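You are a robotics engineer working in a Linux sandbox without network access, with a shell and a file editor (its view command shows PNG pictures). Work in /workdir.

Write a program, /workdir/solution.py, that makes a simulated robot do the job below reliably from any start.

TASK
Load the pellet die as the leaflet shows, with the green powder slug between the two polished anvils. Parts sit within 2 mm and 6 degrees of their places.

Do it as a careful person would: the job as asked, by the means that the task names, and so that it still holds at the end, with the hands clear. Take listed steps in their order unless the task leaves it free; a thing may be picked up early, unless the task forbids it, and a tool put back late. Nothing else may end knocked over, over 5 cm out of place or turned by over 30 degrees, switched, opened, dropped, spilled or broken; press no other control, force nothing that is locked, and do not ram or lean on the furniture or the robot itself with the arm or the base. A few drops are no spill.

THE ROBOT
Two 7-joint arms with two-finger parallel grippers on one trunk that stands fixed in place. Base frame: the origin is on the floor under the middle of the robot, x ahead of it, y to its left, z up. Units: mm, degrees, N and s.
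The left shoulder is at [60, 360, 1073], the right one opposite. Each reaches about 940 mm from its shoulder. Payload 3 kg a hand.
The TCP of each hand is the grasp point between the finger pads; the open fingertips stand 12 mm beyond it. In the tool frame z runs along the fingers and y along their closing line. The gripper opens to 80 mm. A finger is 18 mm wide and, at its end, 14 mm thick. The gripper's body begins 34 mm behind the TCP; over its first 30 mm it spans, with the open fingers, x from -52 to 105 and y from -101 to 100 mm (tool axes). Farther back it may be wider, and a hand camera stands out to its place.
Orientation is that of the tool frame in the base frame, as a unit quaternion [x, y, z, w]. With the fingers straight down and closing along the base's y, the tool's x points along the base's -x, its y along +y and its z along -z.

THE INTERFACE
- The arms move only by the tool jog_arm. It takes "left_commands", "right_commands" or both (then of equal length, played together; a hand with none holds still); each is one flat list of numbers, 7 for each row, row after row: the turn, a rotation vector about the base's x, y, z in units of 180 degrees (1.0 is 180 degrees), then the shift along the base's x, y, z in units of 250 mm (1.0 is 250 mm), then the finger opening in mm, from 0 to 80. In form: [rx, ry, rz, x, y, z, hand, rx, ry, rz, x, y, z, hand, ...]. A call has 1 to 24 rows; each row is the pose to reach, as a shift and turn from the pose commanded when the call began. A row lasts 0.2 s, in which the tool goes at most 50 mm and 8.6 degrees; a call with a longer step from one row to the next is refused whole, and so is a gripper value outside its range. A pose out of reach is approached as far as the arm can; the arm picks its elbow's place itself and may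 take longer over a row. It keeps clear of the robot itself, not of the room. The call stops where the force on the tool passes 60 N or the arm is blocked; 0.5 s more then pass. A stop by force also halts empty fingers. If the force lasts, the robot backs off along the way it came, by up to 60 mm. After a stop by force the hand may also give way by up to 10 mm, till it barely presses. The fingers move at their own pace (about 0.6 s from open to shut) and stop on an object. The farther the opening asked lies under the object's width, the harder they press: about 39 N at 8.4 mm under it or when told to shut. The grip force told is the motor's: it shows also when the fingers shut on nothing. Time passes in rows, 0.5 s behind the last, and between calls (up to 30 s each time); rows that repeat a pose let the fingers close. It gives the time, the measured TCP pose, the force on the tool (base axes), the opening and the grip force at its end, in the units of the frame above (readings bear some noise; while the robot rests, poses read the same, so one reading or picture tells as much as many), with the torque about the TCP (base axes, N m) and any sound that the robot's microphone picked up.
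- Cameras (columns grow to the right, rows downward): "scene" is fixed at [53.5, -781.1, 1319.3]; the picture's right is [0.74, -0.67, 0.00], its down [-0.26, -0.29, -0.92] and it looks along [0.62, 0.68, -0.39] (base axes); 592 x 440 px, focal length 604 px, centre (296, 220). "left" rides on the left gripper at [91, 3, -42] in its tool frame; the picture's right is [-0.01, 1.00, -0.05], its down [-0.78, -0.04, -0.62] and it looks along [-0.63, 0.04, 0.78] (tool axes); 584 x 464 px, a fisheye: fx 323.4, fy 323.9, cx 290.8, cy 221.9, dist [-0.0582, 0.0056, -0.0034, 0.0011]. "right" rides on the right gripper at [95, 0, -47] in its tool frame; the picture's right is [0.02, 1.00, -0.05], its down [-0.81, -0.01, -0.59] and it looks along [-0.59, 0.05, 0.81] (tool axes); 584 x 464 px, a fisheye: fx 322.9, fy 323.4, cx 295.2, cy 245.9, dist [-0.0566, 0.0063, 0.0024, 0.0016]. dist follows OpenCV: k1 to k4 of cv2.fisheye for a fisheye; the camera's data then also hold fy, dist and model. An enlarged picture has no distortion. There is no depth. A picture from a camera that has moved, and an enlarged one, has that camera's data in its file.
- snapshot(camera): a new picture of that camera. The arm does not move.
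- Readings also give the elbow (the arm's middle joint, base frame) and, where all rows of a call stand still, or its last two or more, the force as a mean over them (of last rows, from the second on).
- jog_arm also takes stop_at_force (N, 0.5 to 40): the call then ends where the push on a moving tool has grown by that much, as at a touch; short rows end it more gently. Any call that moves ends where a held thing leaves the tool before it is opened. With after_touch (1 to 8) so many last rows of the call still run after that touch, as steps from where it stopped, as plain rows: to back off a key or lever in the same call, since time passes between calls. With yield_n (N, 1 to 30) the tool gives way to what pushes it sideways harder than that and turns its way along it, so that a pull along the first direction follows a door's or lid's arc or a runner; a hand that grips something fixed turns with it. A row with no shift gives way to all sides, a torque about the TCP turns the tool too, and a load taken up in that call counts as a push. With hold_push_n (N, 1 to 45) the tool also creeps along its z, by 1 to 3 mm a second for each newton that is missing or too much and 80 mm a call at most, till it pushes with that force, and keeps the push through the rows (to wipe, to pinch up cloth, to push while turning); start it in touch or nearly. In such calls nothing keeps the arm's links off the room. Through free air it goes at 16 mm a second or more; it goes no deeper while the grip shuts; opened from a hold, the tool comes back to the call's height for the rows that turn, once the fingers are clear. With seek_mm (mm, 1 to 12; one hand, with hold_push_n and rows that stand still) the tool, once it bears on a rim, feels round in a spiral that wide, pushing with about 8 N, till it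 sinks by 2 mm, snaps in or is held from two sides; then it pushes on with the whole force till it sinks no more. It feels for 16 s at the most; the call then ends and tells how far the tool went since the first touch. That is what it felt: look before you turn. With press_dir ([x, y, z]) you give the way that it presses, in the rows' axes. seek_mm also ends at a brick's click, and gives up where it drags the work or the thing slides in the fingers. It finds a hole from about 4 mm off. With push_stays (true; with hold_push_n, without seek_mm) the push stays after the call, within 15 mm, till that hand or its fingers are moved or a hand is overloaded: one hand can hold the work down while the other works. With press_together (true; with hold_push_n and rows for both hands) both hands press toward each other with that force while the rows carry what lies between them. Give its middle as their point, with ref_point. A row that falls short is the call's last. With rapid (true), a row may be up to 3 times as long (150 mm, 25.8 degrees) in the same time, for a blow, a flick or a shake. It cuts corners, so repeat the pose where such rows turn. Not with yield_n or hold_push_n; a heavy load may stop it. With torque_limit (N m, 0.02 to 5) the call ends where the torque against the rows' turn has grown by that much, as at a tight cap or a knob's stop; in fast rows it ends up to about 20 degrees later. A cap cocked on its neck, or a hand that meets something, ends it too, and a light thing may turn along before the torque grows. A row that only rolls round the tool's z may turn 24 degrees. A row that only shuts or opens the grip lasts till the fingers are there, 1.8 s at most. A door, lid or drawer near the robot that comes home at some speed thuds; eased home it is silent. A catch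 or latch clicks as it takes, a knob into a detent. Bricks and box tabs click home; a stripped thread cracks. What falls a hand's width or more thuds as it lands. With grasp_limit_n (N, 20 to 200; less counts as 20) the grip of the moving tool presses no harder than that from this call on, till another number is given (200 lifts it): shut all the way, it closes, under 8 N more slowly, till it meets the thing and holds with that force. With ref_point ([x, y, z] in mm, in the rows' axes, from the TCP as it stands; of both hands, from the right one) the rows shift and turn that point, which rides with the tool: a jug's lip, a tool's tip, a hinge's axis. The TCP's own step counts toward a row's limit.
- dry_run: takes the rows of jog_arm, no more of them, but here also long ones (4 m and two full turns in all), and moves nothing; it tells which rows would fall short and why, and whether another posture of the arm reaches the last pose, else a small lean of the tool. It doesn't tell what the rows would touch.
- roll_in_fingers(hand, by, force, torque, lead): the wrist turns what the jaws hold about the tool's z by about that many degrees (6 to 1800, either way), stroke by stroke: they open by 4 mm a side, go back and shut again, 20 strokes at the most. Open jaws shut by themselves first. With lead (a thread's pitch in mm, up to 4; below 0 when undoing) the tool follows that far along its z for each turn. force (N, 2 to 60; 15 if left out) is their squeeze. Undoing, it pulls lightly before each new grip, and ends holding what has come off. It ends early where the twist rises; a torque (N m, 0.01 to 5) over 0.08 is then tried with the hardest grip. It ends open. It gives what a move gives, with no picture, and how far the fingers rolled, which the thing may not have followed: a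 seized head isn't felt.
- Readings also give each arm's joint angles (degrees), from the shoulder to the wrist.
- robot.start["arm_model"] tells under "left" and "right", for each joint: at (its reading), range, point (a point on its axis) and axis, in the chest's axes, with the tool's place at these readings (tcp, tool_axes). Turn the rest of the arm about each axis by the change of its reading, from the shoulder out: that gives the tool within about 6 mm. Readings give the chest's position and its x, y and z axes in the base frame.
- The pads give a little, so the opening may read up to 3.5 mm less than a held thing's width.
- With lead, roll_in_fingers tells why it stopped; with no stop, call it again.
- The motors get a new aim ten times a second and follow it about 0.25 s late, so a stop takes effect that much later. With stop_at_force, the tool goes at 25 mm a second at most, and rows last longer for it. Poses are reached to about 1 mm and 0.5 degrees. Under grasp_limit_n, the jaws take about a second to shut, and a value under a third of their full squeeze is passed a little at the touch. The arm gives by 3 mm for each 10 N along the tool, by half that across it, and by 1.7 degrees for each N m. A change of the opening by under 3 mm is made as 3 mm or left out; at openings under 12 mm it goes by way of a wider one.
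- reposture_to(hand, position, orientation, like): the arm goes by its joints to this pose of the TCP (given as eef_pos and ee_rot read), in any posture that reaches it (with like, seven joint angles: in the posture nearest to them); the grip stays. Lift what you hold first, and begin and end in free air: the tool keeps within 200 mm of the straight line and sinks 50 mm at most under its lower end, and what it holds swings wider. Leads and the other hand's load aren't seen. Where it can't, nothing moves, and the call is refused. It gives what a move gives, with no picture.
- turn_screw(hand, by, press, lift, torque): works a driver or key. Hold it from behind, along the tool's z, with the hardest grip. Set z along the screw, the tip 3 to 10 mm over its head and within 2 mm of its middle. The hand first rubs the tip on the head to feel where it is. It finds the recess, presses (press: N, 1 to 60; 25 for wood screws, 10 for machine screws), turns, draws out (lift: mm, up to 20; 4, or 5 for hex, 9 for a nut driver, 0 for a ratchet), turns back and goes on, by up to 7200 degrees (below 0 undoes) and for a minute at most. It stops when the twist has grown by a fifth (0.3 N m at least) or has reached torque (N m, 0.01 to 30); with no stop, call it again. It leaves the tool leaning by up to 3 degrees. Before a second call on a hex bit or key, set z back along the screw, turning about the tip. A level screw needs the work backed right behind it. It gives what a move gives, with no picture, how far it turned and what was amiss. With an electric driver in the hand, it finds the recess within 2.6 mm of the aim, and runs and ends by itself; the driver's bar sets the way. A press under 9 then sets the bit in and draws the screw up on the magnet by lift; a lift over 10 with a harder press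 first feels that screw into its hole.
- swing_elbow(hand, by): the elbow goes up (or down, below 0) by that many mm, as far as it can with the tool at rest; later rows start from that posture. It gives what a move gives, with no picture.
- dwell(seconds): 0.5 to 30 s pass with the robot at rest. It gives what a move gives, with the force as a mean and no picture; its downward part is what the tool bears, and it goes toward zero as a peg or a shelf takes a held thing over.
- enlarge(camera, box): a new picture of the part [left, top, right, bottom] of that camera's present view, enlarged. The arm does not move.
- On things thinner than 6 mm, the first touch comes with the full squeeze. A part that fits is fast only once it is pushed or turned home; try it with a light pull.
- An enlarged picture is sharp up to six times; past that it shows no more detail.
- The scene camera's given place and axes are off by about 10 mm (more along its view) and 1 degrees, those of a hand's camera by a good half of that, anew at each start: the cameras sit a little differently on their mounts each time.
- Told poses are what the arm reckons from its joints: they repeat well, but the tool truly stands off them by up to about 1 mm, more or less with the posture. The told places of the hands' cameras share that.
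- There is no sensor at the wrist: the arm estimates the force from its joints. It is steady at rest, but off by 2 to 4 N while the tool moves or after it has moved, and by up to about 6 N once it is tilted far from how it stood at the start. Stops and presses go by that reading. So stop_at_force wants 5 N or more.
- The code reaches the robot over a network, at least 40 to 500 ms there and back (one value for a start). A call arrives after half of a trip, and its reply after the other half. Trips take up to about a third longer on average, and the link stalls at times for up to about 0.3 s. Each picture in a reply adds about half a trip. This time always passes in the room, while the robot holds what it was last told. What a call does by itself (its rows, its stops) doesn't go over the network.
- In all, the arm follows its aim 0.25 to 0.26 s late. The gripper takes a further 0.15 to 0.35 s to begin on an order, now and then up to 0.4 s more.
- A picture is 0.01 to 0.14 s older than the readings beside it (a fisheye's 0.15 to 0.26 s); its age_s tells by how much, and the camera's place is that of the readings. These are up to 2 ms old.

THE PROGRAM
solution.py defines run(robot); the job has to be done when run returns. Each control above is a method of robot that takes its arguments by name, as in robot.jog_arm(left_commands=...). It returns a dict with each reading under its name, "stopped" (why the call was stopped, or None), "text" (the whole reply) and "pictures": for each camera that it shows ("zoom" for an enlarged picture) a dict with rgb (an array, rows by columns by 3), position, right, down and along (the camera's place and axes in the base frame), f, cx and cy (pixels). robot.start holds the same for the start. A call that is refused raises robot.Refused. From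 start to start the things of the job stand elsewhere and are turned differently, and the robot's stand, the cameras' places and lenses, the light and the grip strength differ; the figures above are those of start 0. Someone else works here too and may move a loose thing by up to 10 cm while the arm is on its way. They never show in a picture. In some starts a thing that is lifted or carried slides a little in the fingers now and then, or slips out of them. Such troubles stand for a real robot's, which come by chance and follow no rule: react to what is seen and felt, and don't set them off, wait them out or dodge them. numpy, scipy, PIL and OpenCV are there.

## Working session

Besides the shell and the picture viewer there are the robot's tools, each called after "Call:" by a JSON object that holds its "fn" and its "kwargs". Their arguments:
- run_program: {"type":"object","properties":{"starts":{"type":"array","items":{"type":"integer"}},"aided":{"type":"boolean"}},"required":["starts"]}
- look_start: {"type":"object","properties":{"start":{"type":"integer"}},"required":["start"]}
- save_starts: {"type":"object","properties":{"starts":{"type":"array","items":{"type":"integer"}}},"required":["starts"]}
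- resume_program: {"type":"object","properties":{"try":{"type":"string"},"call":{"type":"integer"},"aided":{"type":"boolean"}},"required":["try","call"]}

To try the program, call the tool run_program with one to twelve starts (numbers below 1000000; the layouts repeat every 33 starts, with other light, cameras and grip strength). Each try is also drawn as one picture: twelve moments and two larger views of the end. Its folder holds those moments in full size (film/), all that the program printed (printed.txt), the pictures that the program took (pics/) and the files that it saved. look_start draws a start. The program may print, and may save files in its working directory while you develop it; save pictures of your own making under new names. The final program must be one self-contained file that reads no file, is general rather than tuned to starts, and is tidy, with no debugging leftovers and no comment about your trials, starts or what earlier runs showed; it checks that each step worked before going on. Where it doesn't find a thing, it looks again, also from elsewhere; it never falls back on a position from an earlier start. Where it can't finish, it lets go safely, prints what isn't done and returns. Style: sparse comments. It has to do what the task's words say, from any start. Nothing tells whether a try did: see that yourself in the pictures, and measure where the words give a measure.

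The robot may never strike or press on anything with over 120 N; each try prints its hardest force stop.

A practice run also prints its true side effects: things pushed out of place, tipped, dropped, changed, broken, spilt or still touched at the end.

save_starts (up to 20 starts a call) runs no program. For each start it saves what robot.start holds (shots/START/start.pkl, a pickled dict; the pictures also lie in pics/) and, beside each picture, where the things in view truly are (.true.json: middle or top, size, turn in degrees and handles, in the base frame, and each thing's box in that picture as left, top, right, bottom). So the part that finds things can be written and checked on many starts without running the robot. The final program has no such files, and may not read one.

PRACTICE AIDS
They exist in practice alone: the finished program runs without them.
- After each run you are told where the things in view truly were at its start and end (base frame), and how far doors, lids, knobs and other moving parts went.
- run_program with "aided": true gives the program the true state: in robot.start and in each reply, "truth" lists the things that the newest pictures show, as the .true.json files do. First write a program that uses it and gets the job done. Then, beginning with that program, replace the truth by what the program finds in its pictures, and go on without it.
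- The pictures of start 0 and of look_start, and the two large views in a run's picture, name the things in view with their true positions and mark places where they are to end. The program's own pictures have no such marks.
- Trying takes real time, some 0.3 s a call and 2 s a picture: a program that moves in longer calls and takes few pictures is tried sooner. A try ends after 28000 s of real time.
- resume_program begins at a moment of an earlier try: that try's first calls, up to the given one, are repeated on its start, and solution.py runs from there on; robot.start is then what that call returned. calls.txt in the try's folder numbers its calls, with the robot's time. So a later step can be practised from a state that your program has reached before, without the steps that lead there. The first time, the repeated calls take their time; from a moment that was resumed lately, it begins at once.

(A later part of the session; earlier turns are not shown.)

```bash
cd /workdir && sed -n 420,800p dev/src/e_job.py
```

```text
        self.use(plan.arm)
        hold = self.approach(step, plan.part, plan.grip, plan.pick_yaw)
        if step.name == 'small ring':
            self.lift_lightly(plan)
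        else:
            self.grasp(plan.part, plan.grip, hold)

    def grasp(self, part, grip, hold):
        arm = self.arm
        self.descend(hold)
        fallen = tilt(part.pose) > FALLEN
        least = min(2 * RADIUS[part.name], HEIGHT[part.name]) * self.bench.scale if fallen else grip.width
        arm.grip(WALL_OPENING if grip.aside else least - 7, gently=part.name in ('slug', 'large ring'))
        #D say('gripped', arm.width, arm.squeeze, grip.width)
        if arm.squeeze < 6 or not least - 3.5 < arm.width < grip.width + 3:
            part.misses += 1
            raise Setback(f'the {part.name} is not between the fingers')
        self.take(part, grip._replace(width=arm.width) if fallen else grip, hold)
        arm.move(hold + 18 * RISE, 5, rest=1)
        self.check_load()

    def stand_up(self, step, part):
        """Stands a fallen part on the board, or first lays it where the hand has room for that."""
        toppling = np.degrees(np.arctan2(2 * RADIUS[part.name], HEIGHT[part.name]))
        plan = cheapest(self.rightings(step, part, SQUARE_HOLDS, toppling * np.array([.1, .35, .6])))
        if not np.isfinite(plan.cost):
            plan = cheapest(self.rightings(step, part, SKEW_HOLDS, [90]))
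        if not np.isfinite(plan.cost):
            return self.make_room(part)
        #D say('STAND', part.name, plan.cost, plan.arm.side, part.pose, plan.grip.width, plan.hold, plan.release)
        self.use(plan.arm)
        arm, seen_at = self.arm, part.pose
        arm.opening = round(plan.grip.width + 10)
        self.travel(plan.hold + (RADIUS[part.name] + 20) * RISE)
        self.inspect(part)
        self.grasp(part, plan.grip, plan.hold + np.r_[(part.pose - seen_at)[:3], 0, 0, 0])
        arm.move(arm.pose + 90 * RISE, 20)
        part.pose = upright(plan.release[:3] + orientation(plan.release) @ self.offset - 3 * UP)
        self.held_by, self.source_yaw = self.held_by._replace(lean=plan.release[4]), plan.release[3]
        self.set_down(part.pose, self.source_yaw)
        self.leave(part, (part.pose[:3] + plan.release[:3]) / 2)

    def leave(self, part, spot):
        """Notes that a part is now near the spot and has to be found anew."""
        self.bench.parts.remove(part)
        self.laid_at = [np.r_[spot[:2], self.bench.ground(spot)]]

    def nudge(self, part):
        """Pushes a part toward more room, and tells whether there was a way to do so."""
        plan = cheapest(self.pushes(part))
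        #D say('NUDGE', part.name, part.pose, plan.cost, *([plan.arm.side, plan.start, plan.end] if np.isfinite(plan.cost) else []))
        if not np.isfinite(plan.cost):
            return False
        self.use(plan.arm)
        arm, way = self.arm, unit(plan.end - plan.start)
        arm.opening = 80
        self.travel(plan.start + 25 * RISE)
        self.descend(plan.start)
        arm.move(plan.end, 2, rest=1, stop_at_force=8)
        self.leave(part, self.bench.middle(part.name, part.pose) + (arm.pose - plan.start)[:3])
        arm.follow(path([arm.pose, arm.pose - 2 * way, arm.pose - 2 * way + 25 * RISE], 6))
        return True

    def make_room(self, part):
        """Helps a part that no hand can get at, by moving a neighbour away or else the part itself."""
        bench, steps = self.bench, {step.name: step for step in STEPS if step.name not in RINGS}
        for other in sorted(bench.parts, key=lambda other: -HEIGHT[other.name]):
            if other is not part and other.name in steps and apart(other.pose, part.pose) < ELBOW_ROOM:
                step, spots = steps[other.name], bench.free_spots(RADIUS[other.name] * bench.scale, part.pose)
                plan = cheapest(plan for spot in spots for plan in self.plans(step, other, other.pose, spot))
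                #D say('ASIDE', other.name, plan.cost, plan.spot)
                if np.isfinite(plan.cost) and tilt(other.pose) < TIPPED:
                    self.pick(step, plan)
                    return self.set_down(plan.spot, plan.place_yaw)
        if not self.nudge(part):
            bench.doubt(part)
            raise Setback(f'the {part.name} is out of reach')

    def lift_lightly(self, plan):
        """No finger fits into the small ring and a squeeze flattens it, so it is held by a mere touch.

        The jaws move in whole millimetres; the rest is tuned by trying other diameters of the ring.
        """
        arm, part, grip = self.arm, plan.part, plan.grip
        opening = .975 * grip.width
        for attempt in range(40):
            hold = grip.pose(part.pose, plan.pick_yaw + wrapped(attempt * 9.9, 26))
            if self.free([hold], self.bench.obstacles(part)) < 0:
                continue
            if arm.pose[2] > hold[2] + 15:
                self.descend(hold)
            arm.move(hold, rest=1)
            arm.grip(opening)
            #D say('  touch', attempt, hold[3] - plan.pick_yaw, arm.opening, arm.width, arm.squeeze)
            if .3 < arm.squeeze < 2:
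                self.take(part, grip, hold)
                arm.move(hold + 8 * RISE, 1)
                #D say('  in air', arm.width, arm.squeeze)
                if arm.squeeze < 1.4:
                    return self.check_load()
                self.load = None
                arm.move(hold + RISE, 2, stop_at_force=8)
            else:
                opening += -.3 if arm.squeeze < 1 else .3 * (arm.squeeze < 20)
            arm.grip(grip.width + 8)
        raise Setback(f'the {part.name} could not be lifted')

    def rocking(self, grip, part, yaw, side):
        """Hand poses that tilt a ring about the rim of its pedestal, then slide it down that slope.

        The ring bears the grip only while it is pressed down, and slides only as that press eases.
        """
        hold = grip.pose(upright(self.footing(part.name, part.pose)), yaw)
        pivot = part.pose[:3] + side * .38 * grip.width * orientation(hold)[:, 1]
        rolls, slides = np.arange(13), np.r_[[0] * 8, 1, 2, 5, 8, 12]
        poses = hold + np.outer(rolls, [0, 0, 0, 0, 0, side])
        levers = (hold[:3] - pivot) @ orientation(hold) + np.outer(slides, [0, side, 0])
        poses[:, :3] = pivot + (orientation(poses) @ levers[..., None])[..., 0] + np.outer(slides / 5 - 1.4, UP)
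        return poses

    def tip_ring(self, step, part):
        """Tips the large ring on its post, so that one side of its wall stands free."""
        bench = self.bench
        grip = Grip(0, 1.7, 2 * RADIUS[part.name] * bench.scale, 0)
        inward = unit(bench.board - part.pose[:3]) + tilt(part.pose) / 12 * downhill(part.pose)
        inward = unit(inward + (part.origin - part.pose[:3]) / 18)

        def costs(arm, side):
            yaws, cost = self.options(arm, step, grip, part, part.pose)
            ends = np.array([self.rocking(grip, part, yaw, side)[-1] for yaw in yaws])
            cost += 6 * shortfall(arm.clearance(ends, grip.width + 8, bench.obstacles(part)), 10)
            return yaws, cost + shortfall(arm.spare_reach(ends), 25) - 3 * side * heading(yaws - 90) @ inward
        arm, side, yaw = self.choose(part.name, (-1, 1), costs)
        self.descend(self.approach(step, part, grip, yaw))
        arm.grip(grip.width - 5)
        arm.follow(self.rocking(grip, part, yaw, side))
        #D say('tipped', arm.width, arm.squeeze, arm.readings[arm.side + '_ft_force']); _S['tipped'] = [arm.squeeze, (arm.readings['stopped'] or '')[11:18]]
        arm.grip(grip.width + 8)
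        arm.move(arm.pose + 16 * RISE, 5)
        part.pose, part.misses = upright(part.pose[:3] + 8 * side * heading(yaw - 90)), 0
        arm.settle(grip.pose(part.pose, yaw) + 35 * RISE)
        self.inspect(part)

    def aim(self, position, yaw):
        """The hand's pose that brings the load's underside to the position."""
        pose = np.array([0, 0, 0, yaw, self.held_by.lean, 0.])
        pose[:3] = position[:3] - orientation(pose) @ self.offset
        return pose

    def let_go(self):
        self.arm.grip(self.held_by.width + 9)
        self.load = None

    def clings(self, part):
        """Whether a ring that was let go has come along on the inner finger; it is then held again."""
        if self.held_by.aside:
            self.arm.grip(WALL_OPENING, gently=True)
            #D say('CLINGS' if self.arm.squeeze > 6 else 'clings', self.arm.width, self.arm.squeeze)
            self.load = part if self.arm.squeeze > 6 else None
        return self.load is part

    def set_down(self, spot, yaw):
        """Puts the load down; a ring that clings is levered off by pressing with the hand leaned."""
        arm, part, grip = self.arm, self.load, self.held_by
        for lean in (0, 9, -9, 13, -13):
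            rest = grip._replace(lean=grip.lean + lean).pose(upright(spot), yaw)
            if lean and self.free([rest], self.bench.obstacles(part)) < 0:
                continue
            self.travel(self.aim(spot[:3] + 24 * UP, yaw))
            self.check_load()
            rest = rest if grip.aside else self.aim(spot, yaw)
            arm.move(rest, 2, rest=1, stop_at_force=8)
            part.pose, part.misses = upright(spot), 0
            self.let_go()
            if lean:
                arm.move(arm.pose - 14 * RISE, 2, rest=2)
                #D say('touched down', lean, arm.measured() - rest, arm.readings[arm.side + '_ft_force'])
            arm.move(self.aim(spot[:3] + 40 * UP, yaw), 10)
            if not self.clings(part):
                return
        raise Setback(f'the {part.name} sticks to a finger')

    def shed_ring(self, step):
        """A ring that is nowhere to be seen may hang on a fingertip; it is stood on the board and toppled off."""
        arm, grip = self.arm, Grip(0, 12, 70, 0)
        choices = [(*self.options(arm, step, grip, None, spot), spot) for spot in self.bench.free_spots(30)]
        yaws, cost, spot = min(choices, key=lambda choice: choice[1].min())
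        #D say('SHED', cost.min(), spot)
        if np.isfinite(cost).any():
            low = grip.pose(spot, yaws[cost.argmin()])
            self.travel(low + 70 * RISE)
            arm.move(low + 9 * RISE, 6, rest=1)
            arm.grip(56)
            arm.move(low, 3, opening=44, rest=2)
            arm.grip(80)

    def see_die(self, view, *covers):
        bench = self.bench
        shape = Shape([*covers, *bench.layers], bench.scale, len(covers))
        die, share = shape.locate(view, bench.die, 7)
        #D say('die', die[:3], 'share', share, 'moved', die[:3] - bench.die[:3], err('foot', die, bench.scale)); mark(view, shape, die)
        if share > .4:
            bench.die = die
        return share > .4

    def insert(self, step, plan):
        arm, bench, k, yaw = self.arm, self.bench, self.bench.scale, plan.place_yaw

        def over_die(height):
            return self.aim(bench.die[:3] + height * k * UP, yaw)
        for _ in range(5):
            self.travel(over_die(step.hover))
            before = bench.die
            middle, top = .4 * (step.entry - 15) + .6 * step.hover, step.hover + HEIGHT[step.name]
            view = arm.zoom(bench.die[:3] + middle * k * UP, (top - step.entry) / 2 + 34)
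            self.check_load(view)
            if not self.see_die(view):
                views = [arm.top_view(), self.look_at(self.beside_die(), 190)]
                if not bench.find_die(views):
                    raise Setback('the die was not found')
            if apart(bench.die, before) > 4:
                yaws, cost = self.options(arm, step, plan.grip, self.load, None)
                if not np.isfinite(cost).any():
                    raise Setback('the die has been moved out of reach')
                yaw = yaws[(cost + abs(yaws - yaw) / 100).argmin()]
                continue
            arm.settle(over_die(step.entry + (8 if step.name in RINGS else 4)))
            goal = over_die(step.release)
            why = arm.move(goal, 2.5 if step.name == 'small ring' else 1.5, rest=1, stop_at_force=10)
            #D say('lowered', why, arm.measured() - goal, arm.readings[arm.side + '_ft_force'], arm.width, arm.squeeze)
            if arm.measured()[2] - goal[2] > (1.5 if why else 2) and step.name not in RINGS:
                arm.follow([arm.pose] * 2, hold_push_n=8, seek_mm=2, press_dir=[0, 0, -1])
                #D say('SEEK', arm.measured() - goal, arm.readings[arm.side + '_ft_force']); print(arm.readings['text'][-700:], file=_S['f'])
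            if arm.measured()[2] - goal[2] < 2 or step.name in RINGS:
                self.let_go()
                arm.move(np.r_[arm.pose[:2], over_die(step.hover)[2], goal[3:]], 8, rest=1)
                if self.clings(plan.part):
                    raise Setback(f'the {step.name} sticks to a finger')
                return bench.parts.remove(plan.part)
            arm.move(over_die(step.hover), 5)
        raise Setback(f'the {step.name} would not go in')

    def stroke_down(self, step, ring):
        """Frees the small ring where it hangs askew: a finger draws its high side outward, then down."""
        die, k = self.bench.die, self.bench.scale
        step = step._replace(hover=step.hover + 5, release=step.seat + 9)

        def costs(arm, grip):
            yaws, cost = self.options(arm, step, grip, None, None)
            return yaws, cost + 6 * (heading(yaws) @ downhill(ring)) ** 2 + (grip.lean / 10) ** 2
        grips = [Grip(lean, 0, 2 * RADIUS['plunger'] * k + 3.5, 0) for lean in LEANS]
        arm, grip, yaw = self.choose(step.name, grips, costs)
        top, entry, bottom = (grip.pose(die, yaw) + z * k * RISE for z in (step.hover, step.entry, step.release))
        self.travel(top)
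        for narrower, height in ((12, 8.5), (9, 6), (6, 3.5), (3, 1.5)):
            arm.grip(grip.width - narrower)
            arm.move(entry + height * RISE, 1.5, rest=1, stop_at_force=8)
        arm.grip(grip.width)
        arm.move(bottom, 2.5, stop_at_force=12)
        #D say('STROKE', arm.measured() - bottom)
        arm.move(top, 8, opening=45)

    def seated(self, step, view):
        bench, k, layer = self.bench, self.bench.scale, (step.name, step.seat)
        if not self.see_die(view, layer):
            return False
        shape = Shape([*bench.layers, layer], k, len(bench.layers))
        pose, share = shape.locate(view, bench.die, 1, .3)
        colour = bench.colour_share(step.name, [view], bench.die[None, :3] + step.seat * k * UP)[0]
        #D say('seated', step.name, 'share', share, 'colour', colour, pose - bench.die, err(step.name, pose + np.r_[step.seat * k * UP, 0, 0], k)); mark(view, shape, pose)
        in_place = share > (.45 if step.name == 'slug' else .6) and np.linalg.norm((pose - bench.die)[:3]) < 1.6
        return in_place and (colour > .6 or step.name in RINGS)

    def confirm(self, step, turns=(None, 0, 50, -50)):
        """Whether the part is seen in its seat, from where the hand is or else from other sides."""
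        bench, k = self.bench, self.bench.scale
        top = max(step.seat + HEIGHT[step.name], step.entry)
        for turn in turns:
            if turn is not None:
                self.stand_over(bench.die, top + 80, turn, plumb=step.name == 'slug')
            elif step.name == 'slug':
                continue
            middle = bench.die[:3] + (step.seat + top) / 2 * k * UP
            view = self.arm.zoom(middle, 56)
            if self.seated(step, view):
                return True
            if step.name in RINGS:
                ring, share = bench.find_on_shaft(step, view)
                #D say('ASKEW', ring - bench.die, share, err(step.name, ring, k))
                if share > .5 and step.name == 'small ring':
                    self.stroke_down(step, ring)
                elif share > .5:
                    bench.parts.append(Part(step.name, ring))
                    break
        return False

    def recover(self):
        """Puts back what is in the hand and gets the open hand clear."""
        arm = self.arm
        if self.load:
            try:
                self.set_down(self.load.pose, self.source_yaw)
            except Setback:
                if self.load:
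                    arm.move(np.r_[arm.pose[:2], self.bench.level + 14, arm.pose[3:]], 3, stop_at_force=8)
                    self.let_go()
        if arm.squeeze > 2:
            arm.grip(arm.width + 10)
        if arm.pose[2] < self.bench.level + 100:
            arm.move(arm.pose + 40 * RISE, 10)

    def make_ready(self, step, part, turn):
        """Works on a part that cannot be taken as it lies, and tells whether it can be taken at once."""
        bench = self.bench
        if tilt(part.pose) > FALLEN:
            self.stand_up(step, part)
            return False
        if part.name == 'large ring' and bench.on_post(part.pose) and (tilt(part.pose) < TIPPED or part.misses > 1):
            self.tip_ring(step, part)
            return tilt(part.pose) >= TIPPED
        if part.name in RINGS and not (bench.on_board(part.pose, 8) or bench.on_die(part.pose)):
            self.look_down_on(part, turn)
            return not (tilt(part.pose) and self.nudge(part))
        return True

    def advance(self, step, turn):
        """Moves the step's part to the die or a stage toward it, and tells whether it is in its seat."""
        if self.bench.die is None:
            self.explore(turn)
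        self.survey(turn)
        if step is self.attempted and step.name in self.bench.missing() and self.confirm(step, (turn, turn + 50)):
            return True
        for name in self.bench.missing():
            if name == 'large ring':
                self.shed_ring(step)
            elif name not in RINGS:
                self.search(name, turn)
        if step.name in self.bench.missing():
            raise Setback(f'the {step.name} was not found')
        parts = [part for part in self.bench.parts if part.name == step.name]
        if not all(self.make_ready(step, part, turn) for part in parts):
            return False
        plan = self.plan(step, parts)
        if not np.isfinite(plan.cost):
            self.look_down_on(parts[-1], turn)
            self.make_room(parts[-1])
            return False
        self.pick(step, plan)
        if plan.spot is not None:
            self.set_down(plan.spot, plan.place_yaw)
            return False
        self.attempted = step
        self.insert(step, plan)
        return self.confirm(step)

    def complete(self, step):
        for turn in (0, 0, 0, 25, -25, 0, 45, -45) * 3:
            try:
                if self.advance(step, turn):
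                    self.bench.layers.append((step.name, step.seat))
                    self.bench.doubts, self.laid_at = [], []
                    return True
            except (Setback, self.robot.Refused, ValueError) as trouble:
                print(f'Trying again: {trouble}.')
                #D say('SETBACK', trouble); isinstance(trouble, Setback) or _tb.print_exc(file=_S['f'])
                with contextlib.suppress(self.robot.Refused):
                    self.recover()
        return False

    def run(self):
        left = [step.name for step in itertools.dropwhile(self.complete, STEPS)]
        print(f'Not put in: {", ".join(left)}.' if left else 'The die is loaded.')
        try:
            self.travel(self.arm.rest)
        except Setback as trouble:
            print(f'The hand may not be clear: {trouble}.')


def run(robot):
    #D return debug_run(robot)
    Job(robot).run()
```

```bash
cd /workdir && cat dev/src/d_bench.py
```

```text
# The ways in which a ring that has fallen is looked for: level, then tilted toward all sides.
SLANTS = np.pad(np.r_[circle(0, 0, 1), circle(12, 0, 6), circle(23, 0, 10)][:, :2], [(0, 0), (3, 0)])
# How far beyond the board's ends and sides a lost part is looked for.
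STRAYING = (240, 90)
PUSHES = np.arange(0, 51, 5)
ELBOW_ROOM = 150


class Part:
    def __init__(self, name, pose):
        self.name, self.pose, self.origin, self.misses = name, pose, pose[:3], 0


def column(pose, radius, height):
    """An upright cylinder as obstacle points."""
    rims = [circle(radius, z, int(radius) + 4) for z in np.arange(height, 0, -14)]
    points = np.concatenate(rims + [circle(radius / 2, height, 4)]) @ attitude(pose).T + pose[:3]
    return np.c_[points, np.full(len(points), 2.)]


def easel():
    """Points of the leaflet's easel from a front corner: x toward its back, y along it."""
    slope = np.linspace(0, 1, 41)[:, None] * LEAFLET_TOP
    panel = [slope[i % 2::2] + [0, y, 0] for i, y in enumerate((15, 30, 50, 75, 100, 130, 160))]
    strut = np.linspace([LEAFLET_DEPTH, 60, 0], .7 * LEAFLET_TOP + [0, 60, 0], 12)
    return np.concatenate([slope, *panel, strut, (strut + [0, 60, 0]) / 2])


def wood_maps(views, cells):
    pixels = [view.project(cells) for view in views]
    seen = np.array([view.sample(view.clear, p) > 0 for view, p in zip(views, pixels)])
    return np.array([view.tone('wood', p) for view, p in zip(views, pixels)]) * seen, seen


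def peaks(cells, scores, count, spacing):
    found = []
    while len(found) < count and len(cells):
        found.append(cells[scores.argmax()])
        others = apart(cells, found[-1]) >= spacing
        cells, scores = cells[others], scores[others]
    return found


class Bench:
    """What has been seen of the things on the bench."""

    def __init__(self):
        self.level, self.scale = BENCH_GUESS, 1.
        self.board = self.board_axes = self.board_size = self.die = None
        self.layers = [('foot', 0)]
        self.parts, self.posts, self.doubts = [], {}, []
        self.leaflet = np.zeros((0, 4))

    def shape(self, name):
        return Shape(self.layers if name == 'foot' else [(name, 0)], self.scale)

    def middle(self, name, pose):
        return pose[:3] + attitude(pose) @ UP * HEIGHT[name] * self.scale / 2

    def hull(self, name, pose, margin=.5):
        rims = [circle(RADIUS[name] * self.scale + margin, HEIGHT[name] * self.scale * z, 24) for z in (0, .5, 1)]
        return np.concatenate(rims) @ attitude(pose).T + pose[:3]

    def on_board(self, points, inset=0):
        local = (points[..., :3] - self.board) @ self.board_axes
        return (abs(local[..., :2]) < self.board_size / 2 - inset).all(-1)

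    def around_board(self, margin, step):
        """Cells on the board and on the bench around it, each at the height of its surface."""
        cells = grid((*self.board_size / 2 + margin, 0), step) @ self.board_axes.T + self.board
        cells[~self.on_board(cells), 2] = self.level
        return cells

    def post(self, name):
        return self.board + self.board_axes @ self.posts[name]

    def on_post(self, points):
        return sum(apart(points, self.post(name)) < RADIUS[name] for name in self.posts) > 0

    def on_die(self, points):
        return apart(points, self.die) < RADIUS['foot'] * self.scale

    def ground(self, points, inset=0):
        return self.level + BOARD_THICKNESS * (self.board is not None and self.on_board(points, inset))

    def surface(self, points):
        rise = PEDESTAL_HEIGHT * self.on_post(points) + STEPS[0].seat * self.scale * self.on_die(points)
        return self.ground(points) + rise

    def grounded(self, poses, opening):
        """At each pose, whether the hand would meet the bench or the board."""
        half = np.concatenate([*map(corners, HAND_BOXES), corners(FINGER_BOXES[0]) + [0, opening / 2, -3]])
        points = poses[..., None, :3] + np.r_[half, half * [1, -1, 1]] @ orientation(poses).swapaxes(-1, -2)
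        return (points[..., 2] < self.ground(points, -2) + .5).any(-1)

    def room(self, points, handled=None):
        return KDTree(self.obstacles(handled)[:, :2]).query(points[..., :2])[0]

    def free_spots(self, radius, far_from=None):
        cells = self.around_board(-radius - 5, 4)
        if far_from is not None:
            cells = cells[apart(cells, far_from) > ELBOW_ROOM + 10]
        room = self.room(cells) - radius
        roomy = room >= min(7, room.max())
        return [upright(cell) for cell in peaks(cells[roomy], room[roomy], 8, 25)]

    def clearing(self, part):
        """The open place on the board nearest to the die, from which a fallen part is easily taken up."""
        cells = self.around_board(-40, 4)
        return cells[(apart(cells, self.die) - 3 * self.room(cells, part).clip(0, 30)).argmin()]

    def gains(self, part, ways):
        """What each of the pushes along each way gains in room and in nearness, if the part then lies level."""
        hulls = self.hull(part.name, part.pose, -.5) + PUSHES[:, None, None, None] * ways[:, None]
        gaps, middles = self.room(hulls, part).min(-1), hulls.mean(2)
        outward, floors = abs((hulls - self.board) @ self.board_axes[:, 1]).max(-1), self.ground(hulls)
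        good = (floors == floors[0].min()).all(-1) & (outward <= np.maximum(outward[0], self.board_size[1] / 2))
        good &= np.minimum.accumulate(gaps) > np.minimum(gaps[0], 4) - 1.5
        room, distance = self.room(middles, part).clip(0, 70), apart(middles, np.zeros(2))
        roomier = room - room[0] + 25 * (LEANING < tilt(part.pose) < 90 - LEANING)
        gains = roomier + .7 * (distance[0] - distance)
        return np.where(good & (np.maximum(roomier, gains) > 1) & (PUSHES > 5)[:, None], gains, -np.inf)

    def may_be_back(self, direction):
        """The robot stands at the bench's front or at its end, and then either side may be the back."""
        return self.board @ direction > -350

    def fence(self):
        """Stands for the equipment behind the board."""
        points = np.zeros((0, 3))
        for outward in filter(self.may_be_back, np.outer([-1, 1], self.board_axes[:, 1])):
            distance = max([135] + [(pose[:3] - self.board) @ outward + 85 for _, pose in self.things()])
            wall = grid((360, 0, 20), 20) @ self.board_axes.T
            points = np.r_[points, wall + self.board + min(distance, 165) * outward + 55 * UP]
        return np.c_[points, np.full(len(points), 7.)]

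    def things(self, handled=None, die=True):
        """The names and poses of the die's layers and of the loose parts."""
        layers = self.layers if die and self.die is not None else []
        return ([(name, upright(self.die[:3] + z * self.scale * UP)) for name, z in layers]
                + [(part.name, part.pose) for part in self.parts if part is not handled])

    def obstacles(self, handled=None, die=True):
        """Points (x, y, z, radius) of all things but the handled part and its post."""
        if self.board is None:
            return self.leaflet
        k, clouds = self.scale, [self.leaflet, self.fence()]
        clouds += [column(pose, RADIUS[name] * k, HEIGHT[name] * k) for name, pose in self.things(handled, die)]
        for name in self.posts:
            if not (handled and handled.name == name and self.on_post(handled.pose)):
                clouds.append(column(upright(self.post(name)), RADIUS[name] * .95, POST_HEIGHT - 1))
        return np.concatenate(clouds)

    def find_board(self, views, known_size=False):
        step = 2
        cells = grid((450, 600, 0), step).reshape(451, 601, 3) + [620, 0, self.level + BOARD_THICKNESS]
        wood, seen = wood_maps(views, cells)
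        mask = (wood.sum(0) > .7 * seen.sum(0)).astype(np.uint8)
        mask = cv2.morphologyEx(mask, cv2.MORPH_OPEN, np.ones((3, 3), np.uint8))
        mask = cv2.morphologyEx(mask, cv2.MORPH_CLOSE, np.ones((5, 5), np.uint8))
        best, most = None, .2
        for contour in cv2.findContours(mask, cv2.RETR_EXTERNAL, cv2.CHAIN_APPROX_SIMPLE)[0]:
            sides = np.sort(cv2.minAreaRect(contour)[1])[::-1] * step
            likeness = cv2.contourArea(contour) * step ** 2 / np.maximum(sides, BOARD_SIZE).prod()
            if likeness > most:
                best, most = contour, likeness
        if best is None:
            return False
        inside = cells[cv2.drawContours(np.zeros_like(mask), [best], 0, 1, cv2.FILLED) > 0]
        rim = cells[tuple(cv2.convexHull(best)[:, 0, ::-1].T)]
        sides = np.roll(rim, 1, 0) - rim
        angles = np.arange(0, 90, .5)
        agreement = np.exp(-wrapped(bearing(sides) - angles[:, None], 90) ** 2 / 8)
        yaw = angles[(agreement @ np.linalg.norm(sides, axis=1)).argmax()]
        if np.ptp(inside @ heading(yaw)) < np.ptp(inside @ heading(yaw + 90)):
            yaw += 90
        if self.board_axes is not None and heading(yaw) @ self.board_axes[:, 0] < 0:
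            yaw += 180
        axes = np.stack([heading(yaw), heading(yaw + 90), UP], 1)
        low, high = np.percentile(inside @ axes, [1.5, 98.5], axis=0)
        size = (high - low)[:2] / .97
        #D say('board', axes @ (low + high) / 2, yaw, size, most, board_truth())
        if known_size and abs(size - self.board_size).max() > 10:
            return False
        self.board, self.board_axes, self.board_size = axes @ (low + high) / 2, axes, size
        return True

    def find_level(self, views):
        """Finds where the views agree best on the wood; the parts on it make that seem 9 mm too high."""
        cells = grid((200, 120, 0), 2).reshape(201, 121, 3) @ self.board_axes.T + self.board

        def disagreement(rise):
            wood, seen = wood_maps(views, cells + rise * UP)
            return wood.std(0)[seen.all(0)].sum() / (1 + wood.mean(0)[seen.all(0)].sum())
        self.level += min(range(-30, 51, 2), key=disagreement) - 9

    def colour_share(self, name, views, positions, pose=np.zeros(5)):
        top = [r for r, z in PROFILES[name] if z == HEIGHT[name]]
        face = circle(32, 20, 8) if name == 'foot' else circle(np.mean(top), HEIGHT[name], 8)
        right = seen = 0
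        for view in views:
            pixels = view.project(positions[:, None] + face @ attitude(pose).T * self.scale)
            clear = view.sample(view.clear, pixels)
            right = right + (clear * view.tone(COLOUR.get(name, 'steel'), pixels)).sum(1)
            seen = seen + clear.sum(1)
        return right / np.maximum(seen, 3)

    def likely_poses(self, name, views, cells, slant):
        """The poses at which the views show a rim of the part's size and colour."""
        rim = circle(RADIUS[name] - .4, max(z for r, z in PROFILES[name] if r == RADIUS[name]), 20) * self.scale
        turn, middle = attitude(slant).T, cells.mean(0)
        edges, seen = sum(view.match(rim @ turn + middle, unit(np.cross(UP, rim)) @ turn, cells - middle, 1.5)
                          for view in views)
        scores = edges / (seen + 8)
        best = np.argsort(scores)[-3000:]
        scores = scores[best] * (.3 + self.colour_share(name, views, cells[best], slant))
        return [upright(cell) + slant for cell in peaks(cells[best], scores, 2 if slant.any() else 8, 6)]

    def weigh(self, name, views, pose, rise):
        """The best fit near the pose and how well the views bear it out."""
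        shape = self.shape(name)
        pose, score = shape.search(views, pose, grid((4, 4, rise), 1), 1)
        score *= .3 + .7 * self.colour_share(name, views, pose[None, :3], pose)[0]
        return score * .8 ** sum(apart(pose, doubt) < 6 for doubt in self.doubts), pose

    def find(self, name, views, cells, rise, slants=SLANTS[:1]):
        poses = [pose for slant in slants for pose in self.likely_poses(name, views, cells, slant)]
        fits = [self.weigh(name, views, pose, rise) for pose in poses]
        #D say('find', name, np.sort([f[0] for f in fits])[::-1][:4] * 100, err(name, max(fits, key=lambda fit: fit[0])[1], self.scale))
        return max(fits, key=lambda fit: fit[0])

    def find_foot(self, views):
        """Finds the bare foot, whose scale is not known yet."""
        cells, fits = self.around_board(230, 3), []
        cells = cells[~self.on_board(cells, -25)]
        for self.scale in np.arange(.9, 1.12, .04):
            fits.append((*self.find('foot', views, cells, 5), self.scale))
        score, die, self.scale = max(fits, key=lambda fit: fit[0])
        if score > .2:
            self.die = die
        return score > .2

    def find_die(self, views):
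        score, die = self.weigh('foot', views, self.die, 1)
        #D say('weigh die', score, err('foot', die, self.scale))
        if score < .3:
            cells = self.around_board(300, 2)
            score, die = self.find('foot', views, cells[apart(cells, self.die) < 140], 2)
        if score > .2:
            self.die = np.r_[die[:2], self.die[2:]]
        return score > .2

    def doubt(self, part):
        self.doubts.append(part.pose[:2])
        self.parts.remove(part)

    def missing(self):
        wanted = Counter(step.name for step in STEPS[len(self.layers) - 1:])
        return sorted((wanted - Counter(part.name for part in self.parts)).elements(), key=list(PROFILES).index)

    def find_parts(self, views):
        """Confirms the loose parts where they were and searches for those that are not there."""
        for part in list(self.parts):
            score, pose = self.weigh(part.name, views, part.pose, 1)
            #D say('weigh', part.name, score, err(part.name, pose, self.scale))
            part.pose = np.r_[pose[:2], part.pose[2:]]
            if score < .3:
                self.parts.remove(part)
        for name in self.missing():
            if name in RINGS or not self.doubts:
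                self.find_part(name, views)

    def unexplained(self, view):
        """The view with the known parts blanked out, so that their edges are not taken for another's."""
        return view.without(self.hull(name, pose, 3) for name, pose in self.things()[1:])

    def vacant_cells(self, name):
        cells, is_ring = self.around_board(STRAYING, 2), name in RINGS
        for other, pose in [('foot', self.die)] * (not is_ring) + [(part.name, part.pose) for part in self.parts]:
            cells = cells[apart(cells, pose) / self.scale > RADIUS[other] + RADIUS[name] - (12 if is_ring else 3)]
        return np.c_[cells[:, :2], self.surface(cells) + is_ring * PEDESTAL_HEIGHT / 2]

    def find_part(self, name, views):
        """Searches the board, and for a ring the bench too; there, much else looks like a steel part."""
        cells, views, is_ring = self.vacant_cells(name), list(map(self.unexplained, views)), name in RINGS
        areas = [self.on_board(cells, -5)] + [~self.on_board(cells)] * is_ring
        slants = [SLANTS[:1]] + [SLANTS[1:]] * (name in self.posts)
        for area, slant in itertools.product(areas, slants):
            score, pose = self.find(name, views, cells[area], 6 if is_ring else 2, slant)
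            if score > .3:
                if is_ring and name not in self.posts:
                    self.posts[name] = (pose[:3] - self.board) @ self.board_axes * [1, 1, 0]
                if not tilt(pose):
                    pose[2] = self.surface(pose)
                return self.parts.append(Part(name, pose))

    def novelties(self, pairs):
        """Spots where something unknown has turned up between the old picture and the new view of a pair."""
        cells = self.around_board(STRAYING, 5)
        cells[:, 2] = self.surface(cells)
        change = seen = np.zeros(len(cells))
        for old, new in pairs:
            differs = (np.linalg.norm(shades(new.smooth) - shades(old), axis=2) > .3) & (new.tones['wood'] == 0)
            blots = cv2.GaussianBlur(np.float32(differs * new.clear), (0, 0), 7)
            pixels = new.project(cells + 10 * UP)
            change, seen = change + new.sample(blots * new.clear, pixels), seen + new.sample(new.clear, pixels)
        scores = change / (seen + 1) * .7 ** sum(apart(cells, doubt) < 20 for doubt in self.doubts)
        #D say('novelties', [(s - self.die[:3], scores[apart(cells, s).argmin()]) for s in peaks(cells, scores, 4, 30)])
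        return peaks(cells[scores > .2], scores[scores > .2], 3, 30)

    def find_on_shaft(self, step, view):
        """Finds a ring anywhere between the top of its shaft and its seat."""
        shape = self.shape(step.name)
        heights = np.arange(step.entry - 4, step.seat, -9) * self.scale
        return best_fit(shape.locate_ring(view, upright(self.die[:3] + z * UP), 12, 7) for z in heights)

    def find_leaflet(self, views):
        """Fits the end of the leaflet's easel that is next to the die, by its bright edges."""
        outward = self.board_axes[:, 0] * np.sign((self.die[:3] - self.board) @ self.board_axes[:, 0])
        run = np.linspace(.06, .94, 8)[:, None]
        edges = np.concatenate([run * [LEAFLET_DEPTH, 0, 0], run * LEAFLET_TOP * .45, run * [0, 70, 0],
                                run[::2] * [0, 40, 0] + [LEAFLET_DEPTH, 0, 0]]) + 2 * UP
        inward = np.repeat([[0, 1, 0], [0, 1, 0], [.6, 0, .8], [-1, 0, 0]], [8, 8, 8, 4], 0)

        def search(yaws, side, cells, gap):
            fits = []
            for yaw in yaws:
                axes, sums, count = np.stack([heading(yaw + 90 * side), heading(yaw), UP]), 0, 0
                for view in views:
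                    pixels = [view.project(cells[:, None] + (edges + way * inward) @ axes) for way in (gap, -gap)]
                    inner, outer = (view.tone('grey', p) for p in pixels)
                    seen = view.sample(view.clear, pixels[0]) * view.sample(view.clear, pixels[1])
                    sums = sums + (seen * np.clip(5 * (inner - outer) / (inner + outer + .08), -.3, 1)).sum(1)
                    count = count + seen.sum(1)
                scores = sums / (count + 15)
                fits.append((scores.max(), yaw, side, cells[scores.argmax()], axes))
            return max(fits, key=lambda fit: fit[0])
        cells = grid((120, 220, 0), 5) @ self.board_axes.T + self.die[:3] + 150 * outward
        sides = [side for side in (-1, 1) if self.may_be_back(heading(bearing(outward) + 90 * side))]
        rough = [search(bearing(outward) + np.arange(-27, 28, 3), side, cells, 5) for side in sides]
        fine = [search(yaw + np.arange(-3, 3.1, .5), side, corner + grid((7, 7, 0), 1), 2)
                for _, yaw, side, corner, _ in rough]
        best = max(fit[0] for fit in fine)
        #D for f in fine: say('leaflet', f[0], f[3] + np.array([96.5, 210, 0]) @ f[4], bearing(f[4][1]), leaflet_truth())
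        if best > .3:
            points = np.vstack([easel() @ axes + corner for score, *_, corner, axes in fine if score > .8 * best])
            self.leaflet = np.c_[points, np.full(len(points), 7.)]
            #D for v in views: v.rec['marks'].append(v.project(points))
        return best > .3
```

```bash
cd /workdir && cat dev/src/c_arm.py; cat dev/lr.py; cat dev/lf2.py; cat dev/ed.py; cat dev/build.py
```

```text
class Arm:
    def __init__(self, robot, side):
        self.robot, self.side, self.readings = robot, side, dict(robot.start)
        self.mount, self.calibrated = np.zeros(6), False
        self.opening = round(self.width)
        self.pose = np.array([0, 0, 0, 180., 0, 0])
        self.pose = self.measured()
        self.lens = robot.start['pictures'].get(side) or robot.snapshot(camera=side)['pictures'][side]
        self.lens_pose = self.pose.copy()

        model = robot.start['arm_model'][side]
        self.shoulder = np.add(model['point'][0], robot.start['chest position'])
        outward = bearing(np.subtract(model['tcp'], model['point'][0]))
        twist = (bearing(np.array(model['tool_axes'][0])) - outward) % 360
        ends = twist + np.sign(model['axis'][6][2]) * (np.array(model['range'][6]) - model['at'][6])
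        self.twists = np.arange(ends.min() + 12, ends.max() - 11, 8)
        self.rest = np.r_[self.shoulder + [300, 40 * np.sign(self.shoulder[1]), 130], 180, 0, 0]

    @property
    def width(self):
        return self.readings[self.side + '_grip_width']

    @property
    def squeeze(self):
        return self.readings[self.side + '_finger_force']

    @property
    def joints(self):
        return self.readings[self.side + '_joint angles']

    def measured(self):
        angles = Rotation.from_quat(self.readings[self.side + '_ee_rot']).as_euler('ZYX', degrees=True)
        angles = self.pose[3:] + wrapped(angles * [1, -1, 1] - [0, 0, 180] - self.pose[3:])
        return np.r_[self.readings[self.side + '_eef_pos'], angles]

    def from_tool(self, points):
        pose = self.measured()
        return pose[:3] + np.asarray(points) @ orientation(pose).T

    def follow(self, poses, opening=None, **limits):
        """Plays the poses as rows and returns why they were stopped, if they were."""
        if opening is not None:
            self.opening = int(np.clip(round(opening), 0, 80))
        for start in range(0, len(poses), 24):
            part = np.array(poses[start:start + 24])
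            turns = Rotation.from_matrix(orientation(part) @ orientation(self.pose).T).as_rotvec() / np.pi
            rows = np.c_[turns, (part[:, :3] - self.pose[:3]) / 250, np.full(len(part), self.opening)]
            reply = self.robot.jog_arm(**{self.side + '_commands': rows.ravel().tolist()}, **limits)
            self.readings.update(reply)
            self.pose = part[len(part) // 2]
            reached, why = self.measured(), reply['stopped']
            if not why and 'out of reach' in reply['text'] and abs(reached - part[-1]).max() > 2:
                why = 'out of reach'
            self.pose = reached if why or 'seek_mm' in limits else part[-1]
            if why:
                #D say('STOP', why, reached, 'aim', part[-1], reply[self.side + '_ft_force'], self.width, self.squeeze, np.array(self.joints))
                return why
        return None

    def move(self, pose, speed=40, opening=None, rest=0, **limits):
        return self.follow([*path([self.pose, pose], speed)] + [pose] * rest, opening, **limits)

    def grip(self, opening, gently=False):
        self.follow([self.pose] * (6 if gently else 3), opening, grasp_limit_n=20 if gently else 200)

    def unwind(self):
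        """Brings an elbow that has drifted aside back up; for use in free air only."""
        if abs(self.joints[2]) > 25:
            #D say('unwind', np.array(self.joints))
            like = [*self.robot.start[self.side + '_joint angles'][:3], self.joints[3], 0, *self.joints[5:]]
            turn = Rotation.from_matrix(orientation(self.pose)).as_quat()
            with contextlib.suppress(self.robot.Refused):
                self.readings.update(self.robot.reposture_to(
                    hand=self.side, position=self.pose[:3].tolist(), orientation=turn.tolist(), like=like))
                self.pose = self.measured()
            #D say('unwound', np.array(self.joints))

    def settle(self, pose, speed=15):
        """Goes to a pose in free air and takes out what the arm is off by."""
        for _ in range(3):
            if self.move(pose, speed, rest=1):
                continue
            miss = self.measured() - pose
            off = abs(miss) > .7
            if not off.any():
                return
            #D say('settle miss', miss)
            if abs(miss).max() > 12:
                break
            self.pose = pose + off * np.r_[np.round(miss[:3]), miss[3:]]
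        if abs(self.measured() - pose).max() > 1.5:
            self.pose = self.measured()
            raise Setback('the hand did not get to its place')

    def camera(self, poses):
        """Where the camera's eye and axes would be at these poses."""
        eye, axes = mounted(self.lens, self.mount)
        turn = orientation(poses) @ orientation(self.lens_pose).T
        return poses[..., :3] + turn @ (eye - self.lens_pose[:3]), turn @ axes

    def enlarge(self, point, radius):
        eye, axes = self.camera(self.measured())
        rows, columns = self.lens['rgb'].shape[:2]
        half = min(self.lens['f'] * np.arctan(radius / np.linalg.norm(point - eye)), rows / 2 - 1)
        x, y = np.clip(fisheye(self.lens, (point - eye) @ axes), half, [columns - half, rows - half])
        reply = self.robot.enlarge(camera=self.side, box=[int(v) for v in (x - half, y - half, x + half, y + half)])
        self.readings.update(reply)
        picture = reply['pictures']['zoom']
        centre = np.array([picture['cx'], picture['cy']]) - .5
        return View(picture['rgb'], *mounted(picture, self.mount), picture['f'], centre), picture

    def hide_hand(self, view):
        for box, side in itertools.product(FINGER_BOXES, (-1, 1)):
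            view.hide(self.from_tool((corners(box) + [0, self.width / 2, 0]) * [1, side, 1]))
        view.hide(self.from_tool(corners([(-32, -104, -36), (18, 104, -34)])))
        #D record(self, view)
        return view

    def zoom(self, point, radius):
        return self.hide_hand(self.enlarge(point[:3], radius)[0])

    def top_view(self, size=900, focal=290):
        """The whole fisheye picture, redrawn as if the camera looked straight down."""
        reply = self.robot.snapshot(camera=self.side)
        self.readings.update(reply)
        picture = reply['pictures'][self.side]
        eye, axes = mounted(picture, self.mount)
        down = np.diag([1., -1., -1.])
        rays = np.dstack([*np.meshgrid(*[np.arange(size) - size / 2] * 2), np.full((size, size), focal)])
        rays = np.float32(rays) @ np.float32(down @ axes)
        pixels = np.float32(fisheye(picture, rays)) - .5
        view = View(View.sample(picture['rgb'], pixels), eye, down, focal, np.full(2, size / 2))
        inside = (pixels > 3).all(2) & (pixels < np.array(picture['rgb'].shape[1::-1]) - 4).all(2)
        view.clear &= inside & (unit(rays)[..., 2] > .6)
        view.stand = self.pose
        return self.hide_hand(view)

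    def finger_edges(self):
        starts, spans = FINGER_EDGES[:, :1], FINGER_EDGES[:, 1:] - FINGER_EDGES[:, :1]
        points = (starts + np.linspace(.12, .88, 12)[:, None] * spans).reshape(-1, 3) + [0, self.width / 2, 0]
        tangents = np.repeat(unit(spans[:, 0]), 12, 0)
        points, tangents = (np.r_[half, half * [1, -1, 1]] for half in (points, tangents))
        return self.from_tool(points), tangents @ orientation(self.measured()).T

    def calibrate(self):
        """Finds how the camera really sits on the hand from pictures of the fingers."""
        self.mount = np.zeros(6)
        self.grip(24)
        view, _ = self.enlarge(self.from_tool([0, 0, -6]), 70)
        points, tangents = self.finger_edges()
        for spans, step, blur in (((20, 20, 27), 1.5, 3), ((2, 2, 5), .4, 1.5)):
            shifts = self.mount[:3] + grid(spans, step)
            self.mount[:3] = shifts[view.match(points[::2], tangents[::2], -shifts @ view.axes.T, blur)[0].argmax()]
        shots = [(*self.enlarge(self.from_tool([0, 0, -5]), 38), points, tangents)]
        self.grip(80)
        shots += [(*self.enlarge(self.from_tool([3, y, -4]), 22), *self.finger_edges()) for y in (-51, 51)]

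        def errors(mount):
            gaps = []
            for (view, picture, points, _), (_, found, edge, normals) in zip(shots, snaps):
                view.eye, view.axes = mounted(picture, mount)
                gaps.append(((view.project(points[found]) - edge) * normals).sum(1))
            return np.r_[np.concatenate(gaps), mount[3:]]
        for reach in (14, 8, 4, 2.5, 2.5):
            snaps = [view.snap(points, tangents, reach) for view, _, points, tangents in shots]
            self.mount = least_squares(errors, self.mount, loss='cauchy', f_scale=reach / 4).x
            close = abs(errors(self.mount)) < 1
        self.calibrated = close.sum() > .45 * sum(snap[0].sum() for snap in snaps)
        #D say('mount', self.side, self.mount, close.sum() / sum(snap[0].sum() for snap in snaps))

    def spare_reach(self, poses):
        """How much farther the arm could stretch; negative where a pose is out of reach."""
        along = orientation(poses)[..., 2]
        span = poses[..., :3] - WRIST_BACK * along - self.shoulder
        axial = (span * along).sum(-1)
        radial = np.linalg.norm(span - axial[..., None] * along, axis=-1)
        twist = poses[..., 3] - bearing(poses[..., :3] - self.shoulder)
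        turnable = (twist > self.twists[0] - 6) & (twist < self.twists[-1] + 6)
        return np.where(turnable, ARM_LENGTH - np.hypot(axial, radial - WRIST_ASIDE), -1)

    def clearance(self, poses, opening, obstacles):
        """At each pose, the least gap between the hand and the obstacles (x, y, z, radius)."""
        turns = orientation(poses)
        along = turns[..., 2]
        sideways = unit(np.cross(along, self.shoulder - poses[:, :3]))
        wrist = np.stack([np.cross(sideways, along), sideways, along], -1)
        offsets = (obstacles[:, :3] - poses[:, None, :3]).astype(np.float32)
        gaps = np.inf
        for axes, boxes in ((turns, np.r_[FINGER_BOXES + [0, opening / 2, 0], HAND_BOXES]), (wrist, WRIST_BOXES)):
            x, y, z = np.ascontiguousarray(np.moveaxis(offsets @ axes.astype(np.float32), -1, 0))
            for low, high in boxes.astype(np.float32):
                outside = sum((v - np.clip(v, a, b)) ** 2 for v, a, b in zip((x, abs(y), z), low, high))
                gaps = np.minimum(gaps, outside)
        return (np.sqrt(gaps) - obstacles[:, 3]).min(1, initial=99)


def path(waypoints, speed):
    """Poses along the waypoints, at most speed (mm) and 8 degrees apart."""
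    poses = []
    for start, end in zip(waypoints, waypoints[1:]):
        count = np.ceil(max(np.linalg.norm(end[:3] - start[:3]) / speed, np.linalg.norm(end[3:] - start[3:]) / 8))
        poses.extend(np.linspace(start, end, int(count) + 1)[1:])
    return np.array(poses or waypoints[-1:])


class Grip(namedtuple('Grip', 'lean tips width aside')):
    """A way to hold a part: the fingers' lowest corner is `tips` over its underside, `aside` of its axis."""

    def pose(self, part_pose, yaw):
        yaw = np.asarray(yaw, float)
        cos, sin = np.cos(np.radians(self.lean)), np.sin(np.radians(self.lean))
        pad = np.clip(-self.lean / (8 if self.tips > 3 else 3), -5, 5)
        held = part_pose[:3] + (self.aside * heading(yaw - 90) + 2.5 * UP) @ attitude(part_pose).T
        tcp = held - (pad * cos + 9 * sin) * heading(yaw) + (self.tips - 2.5 + 12 * cos + 8.5 * abs(sin)) * UP
        return np.concatenate([tcp, np.stack([yaw, 0 * yaw + self.lean, 0 * yaw], -1)], -1)


from off import *
L=load('075_start342'); 
for i in (12,13,16):
    v=L[i]; w=mk(v); k=v['k']; sh=Shape([('small ring',0)],k); t=[t for t in v['truth'] if t['name']=='small seal ring'][0]; c=np.array(t['centre'],float)
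    true=np.r_[c,26,3.]; true[:3]-=attitude(true)@UP*2.5*k
    p,s=sh.fit([w],true,3,10,reaches=(8,5,2.5,2)); print(i,'from truth',p,s,[sh.silhouette_scores(w,p[None],m)[0].round(3) for m in (3,1,.3)])
    p,s=sh.locate_ring(w,upright(c-6*UP),16,10); print('  found',p,s,[sh.silhouette_scores(w,p[None],m)[0].round(3) for m in (3,1,.3)], w.eye-c)
from off import *
import io
lib._S['f']=io.StringIO(); rng=np.random.default_rng(0)
def new(self, views, spot):
    name, pixel = self.layers[0][0], views[0].pixel_size(spot)
    radius, height = RADIUS[name] * self.scale, HEIGHT[name] * self.scale
    lying = [pointing(spot + radius * UP - height / 2 * axis, axis) for axis in heading(np.arange(0, 360 if name == 'barrel' else 180, 10))]
    shifts = grid((12 + height / 4, 12 + height / 4, 6), 2)
    rough = [self.search(views, pose, shifts, round(1.5 / pixel))[0] for pose in [upright(spot)] + lying]
    fine = [self.search(views, pose, grid((3,3,3),.6), round(.5 / pixel)) for pose in rough]
    reaches = np.array([1.5, 1, .6, .4]) / pixel
    return best_fit(self.fit(views, pose, 5, 15, reaches=reaches) for pose,_ in fine)
for run,i,name,k,c,tl,V in pickle.load(open('lf.pkl','rb'))[int(sys.argv[1])::2]:
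    W=[mk(v) for v in V]; sh=Shape([(name,0)],k); spot=c+np.r_[rng.uniform(-6,6,2),-(RADIUS[name] if 45<tl<135 else HEIGHT[name]/2)*k]; o=''
    for f in (Shape.locate_fallen,new):
        t=time.time(); p,s=f(sh,W,spot); o+=' | %.2f e%.1f t%.0f %.0fs'%(s,np.linalg.norm(p[:3]+attitude(p)@UP*HEIGHT[name]*k/2-c),tilt(p),time.time()-t)
    print(run[:3],i,name,tl,o,flush=True)
import glob
def sub(old, new, count=1):
    hits = [(f, open(f).read()) for f in sorted(glob.glob('/workdir/dev/src/*.py'))]
    hits = [(f, s) for f, s in hits if old in s]
    n = sum(s.count(old) for f, s in hits)
    assert n == count, (n, old[:80])
    for f, s in hits: open(f, 'w').write(s.replace(old, new))
def between(start, end, new):
    """replace from start (inclusive) up to end (exclusive)"""
    hits = [(f, open(f).read()) for f in sorted(glob.glob('/workdir/dev/src/*.py'))]
    hits = [(f, s) for f, s in hits if start in s]
    assert len(hits) == 1 and hits[0][1].count(start) == 1, (len(hits), start)
    f, s = hits[0]; i = s.index(start); j = s.index(end, i + 1)
    open(f, 'w').write(s[:i] + new + s[j:])
import sys,re,glob
src=''.join(open(f).read() for f in sorted(glob.glob('/workdir/dev/src/?_*.py')))
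dbg=re.sub(r'(?m)^(\s*)#D ',r'\1',src)+open('/workdir/dev/src/shim.py').read()
open('/workdir/dev/lib.py','w').write(dbg)
if sys.argv[1:2]==['final']: out=re.sub(r'(?m)^ *#D .*\n','',src)
else: out=dbg+''.join(open(f).read() for f in sys.argv[1:])
compile(out,'solution.py','exec'); open('/workdir/solution.py','w').write(out); print(out.count('\n'),'lines')
```

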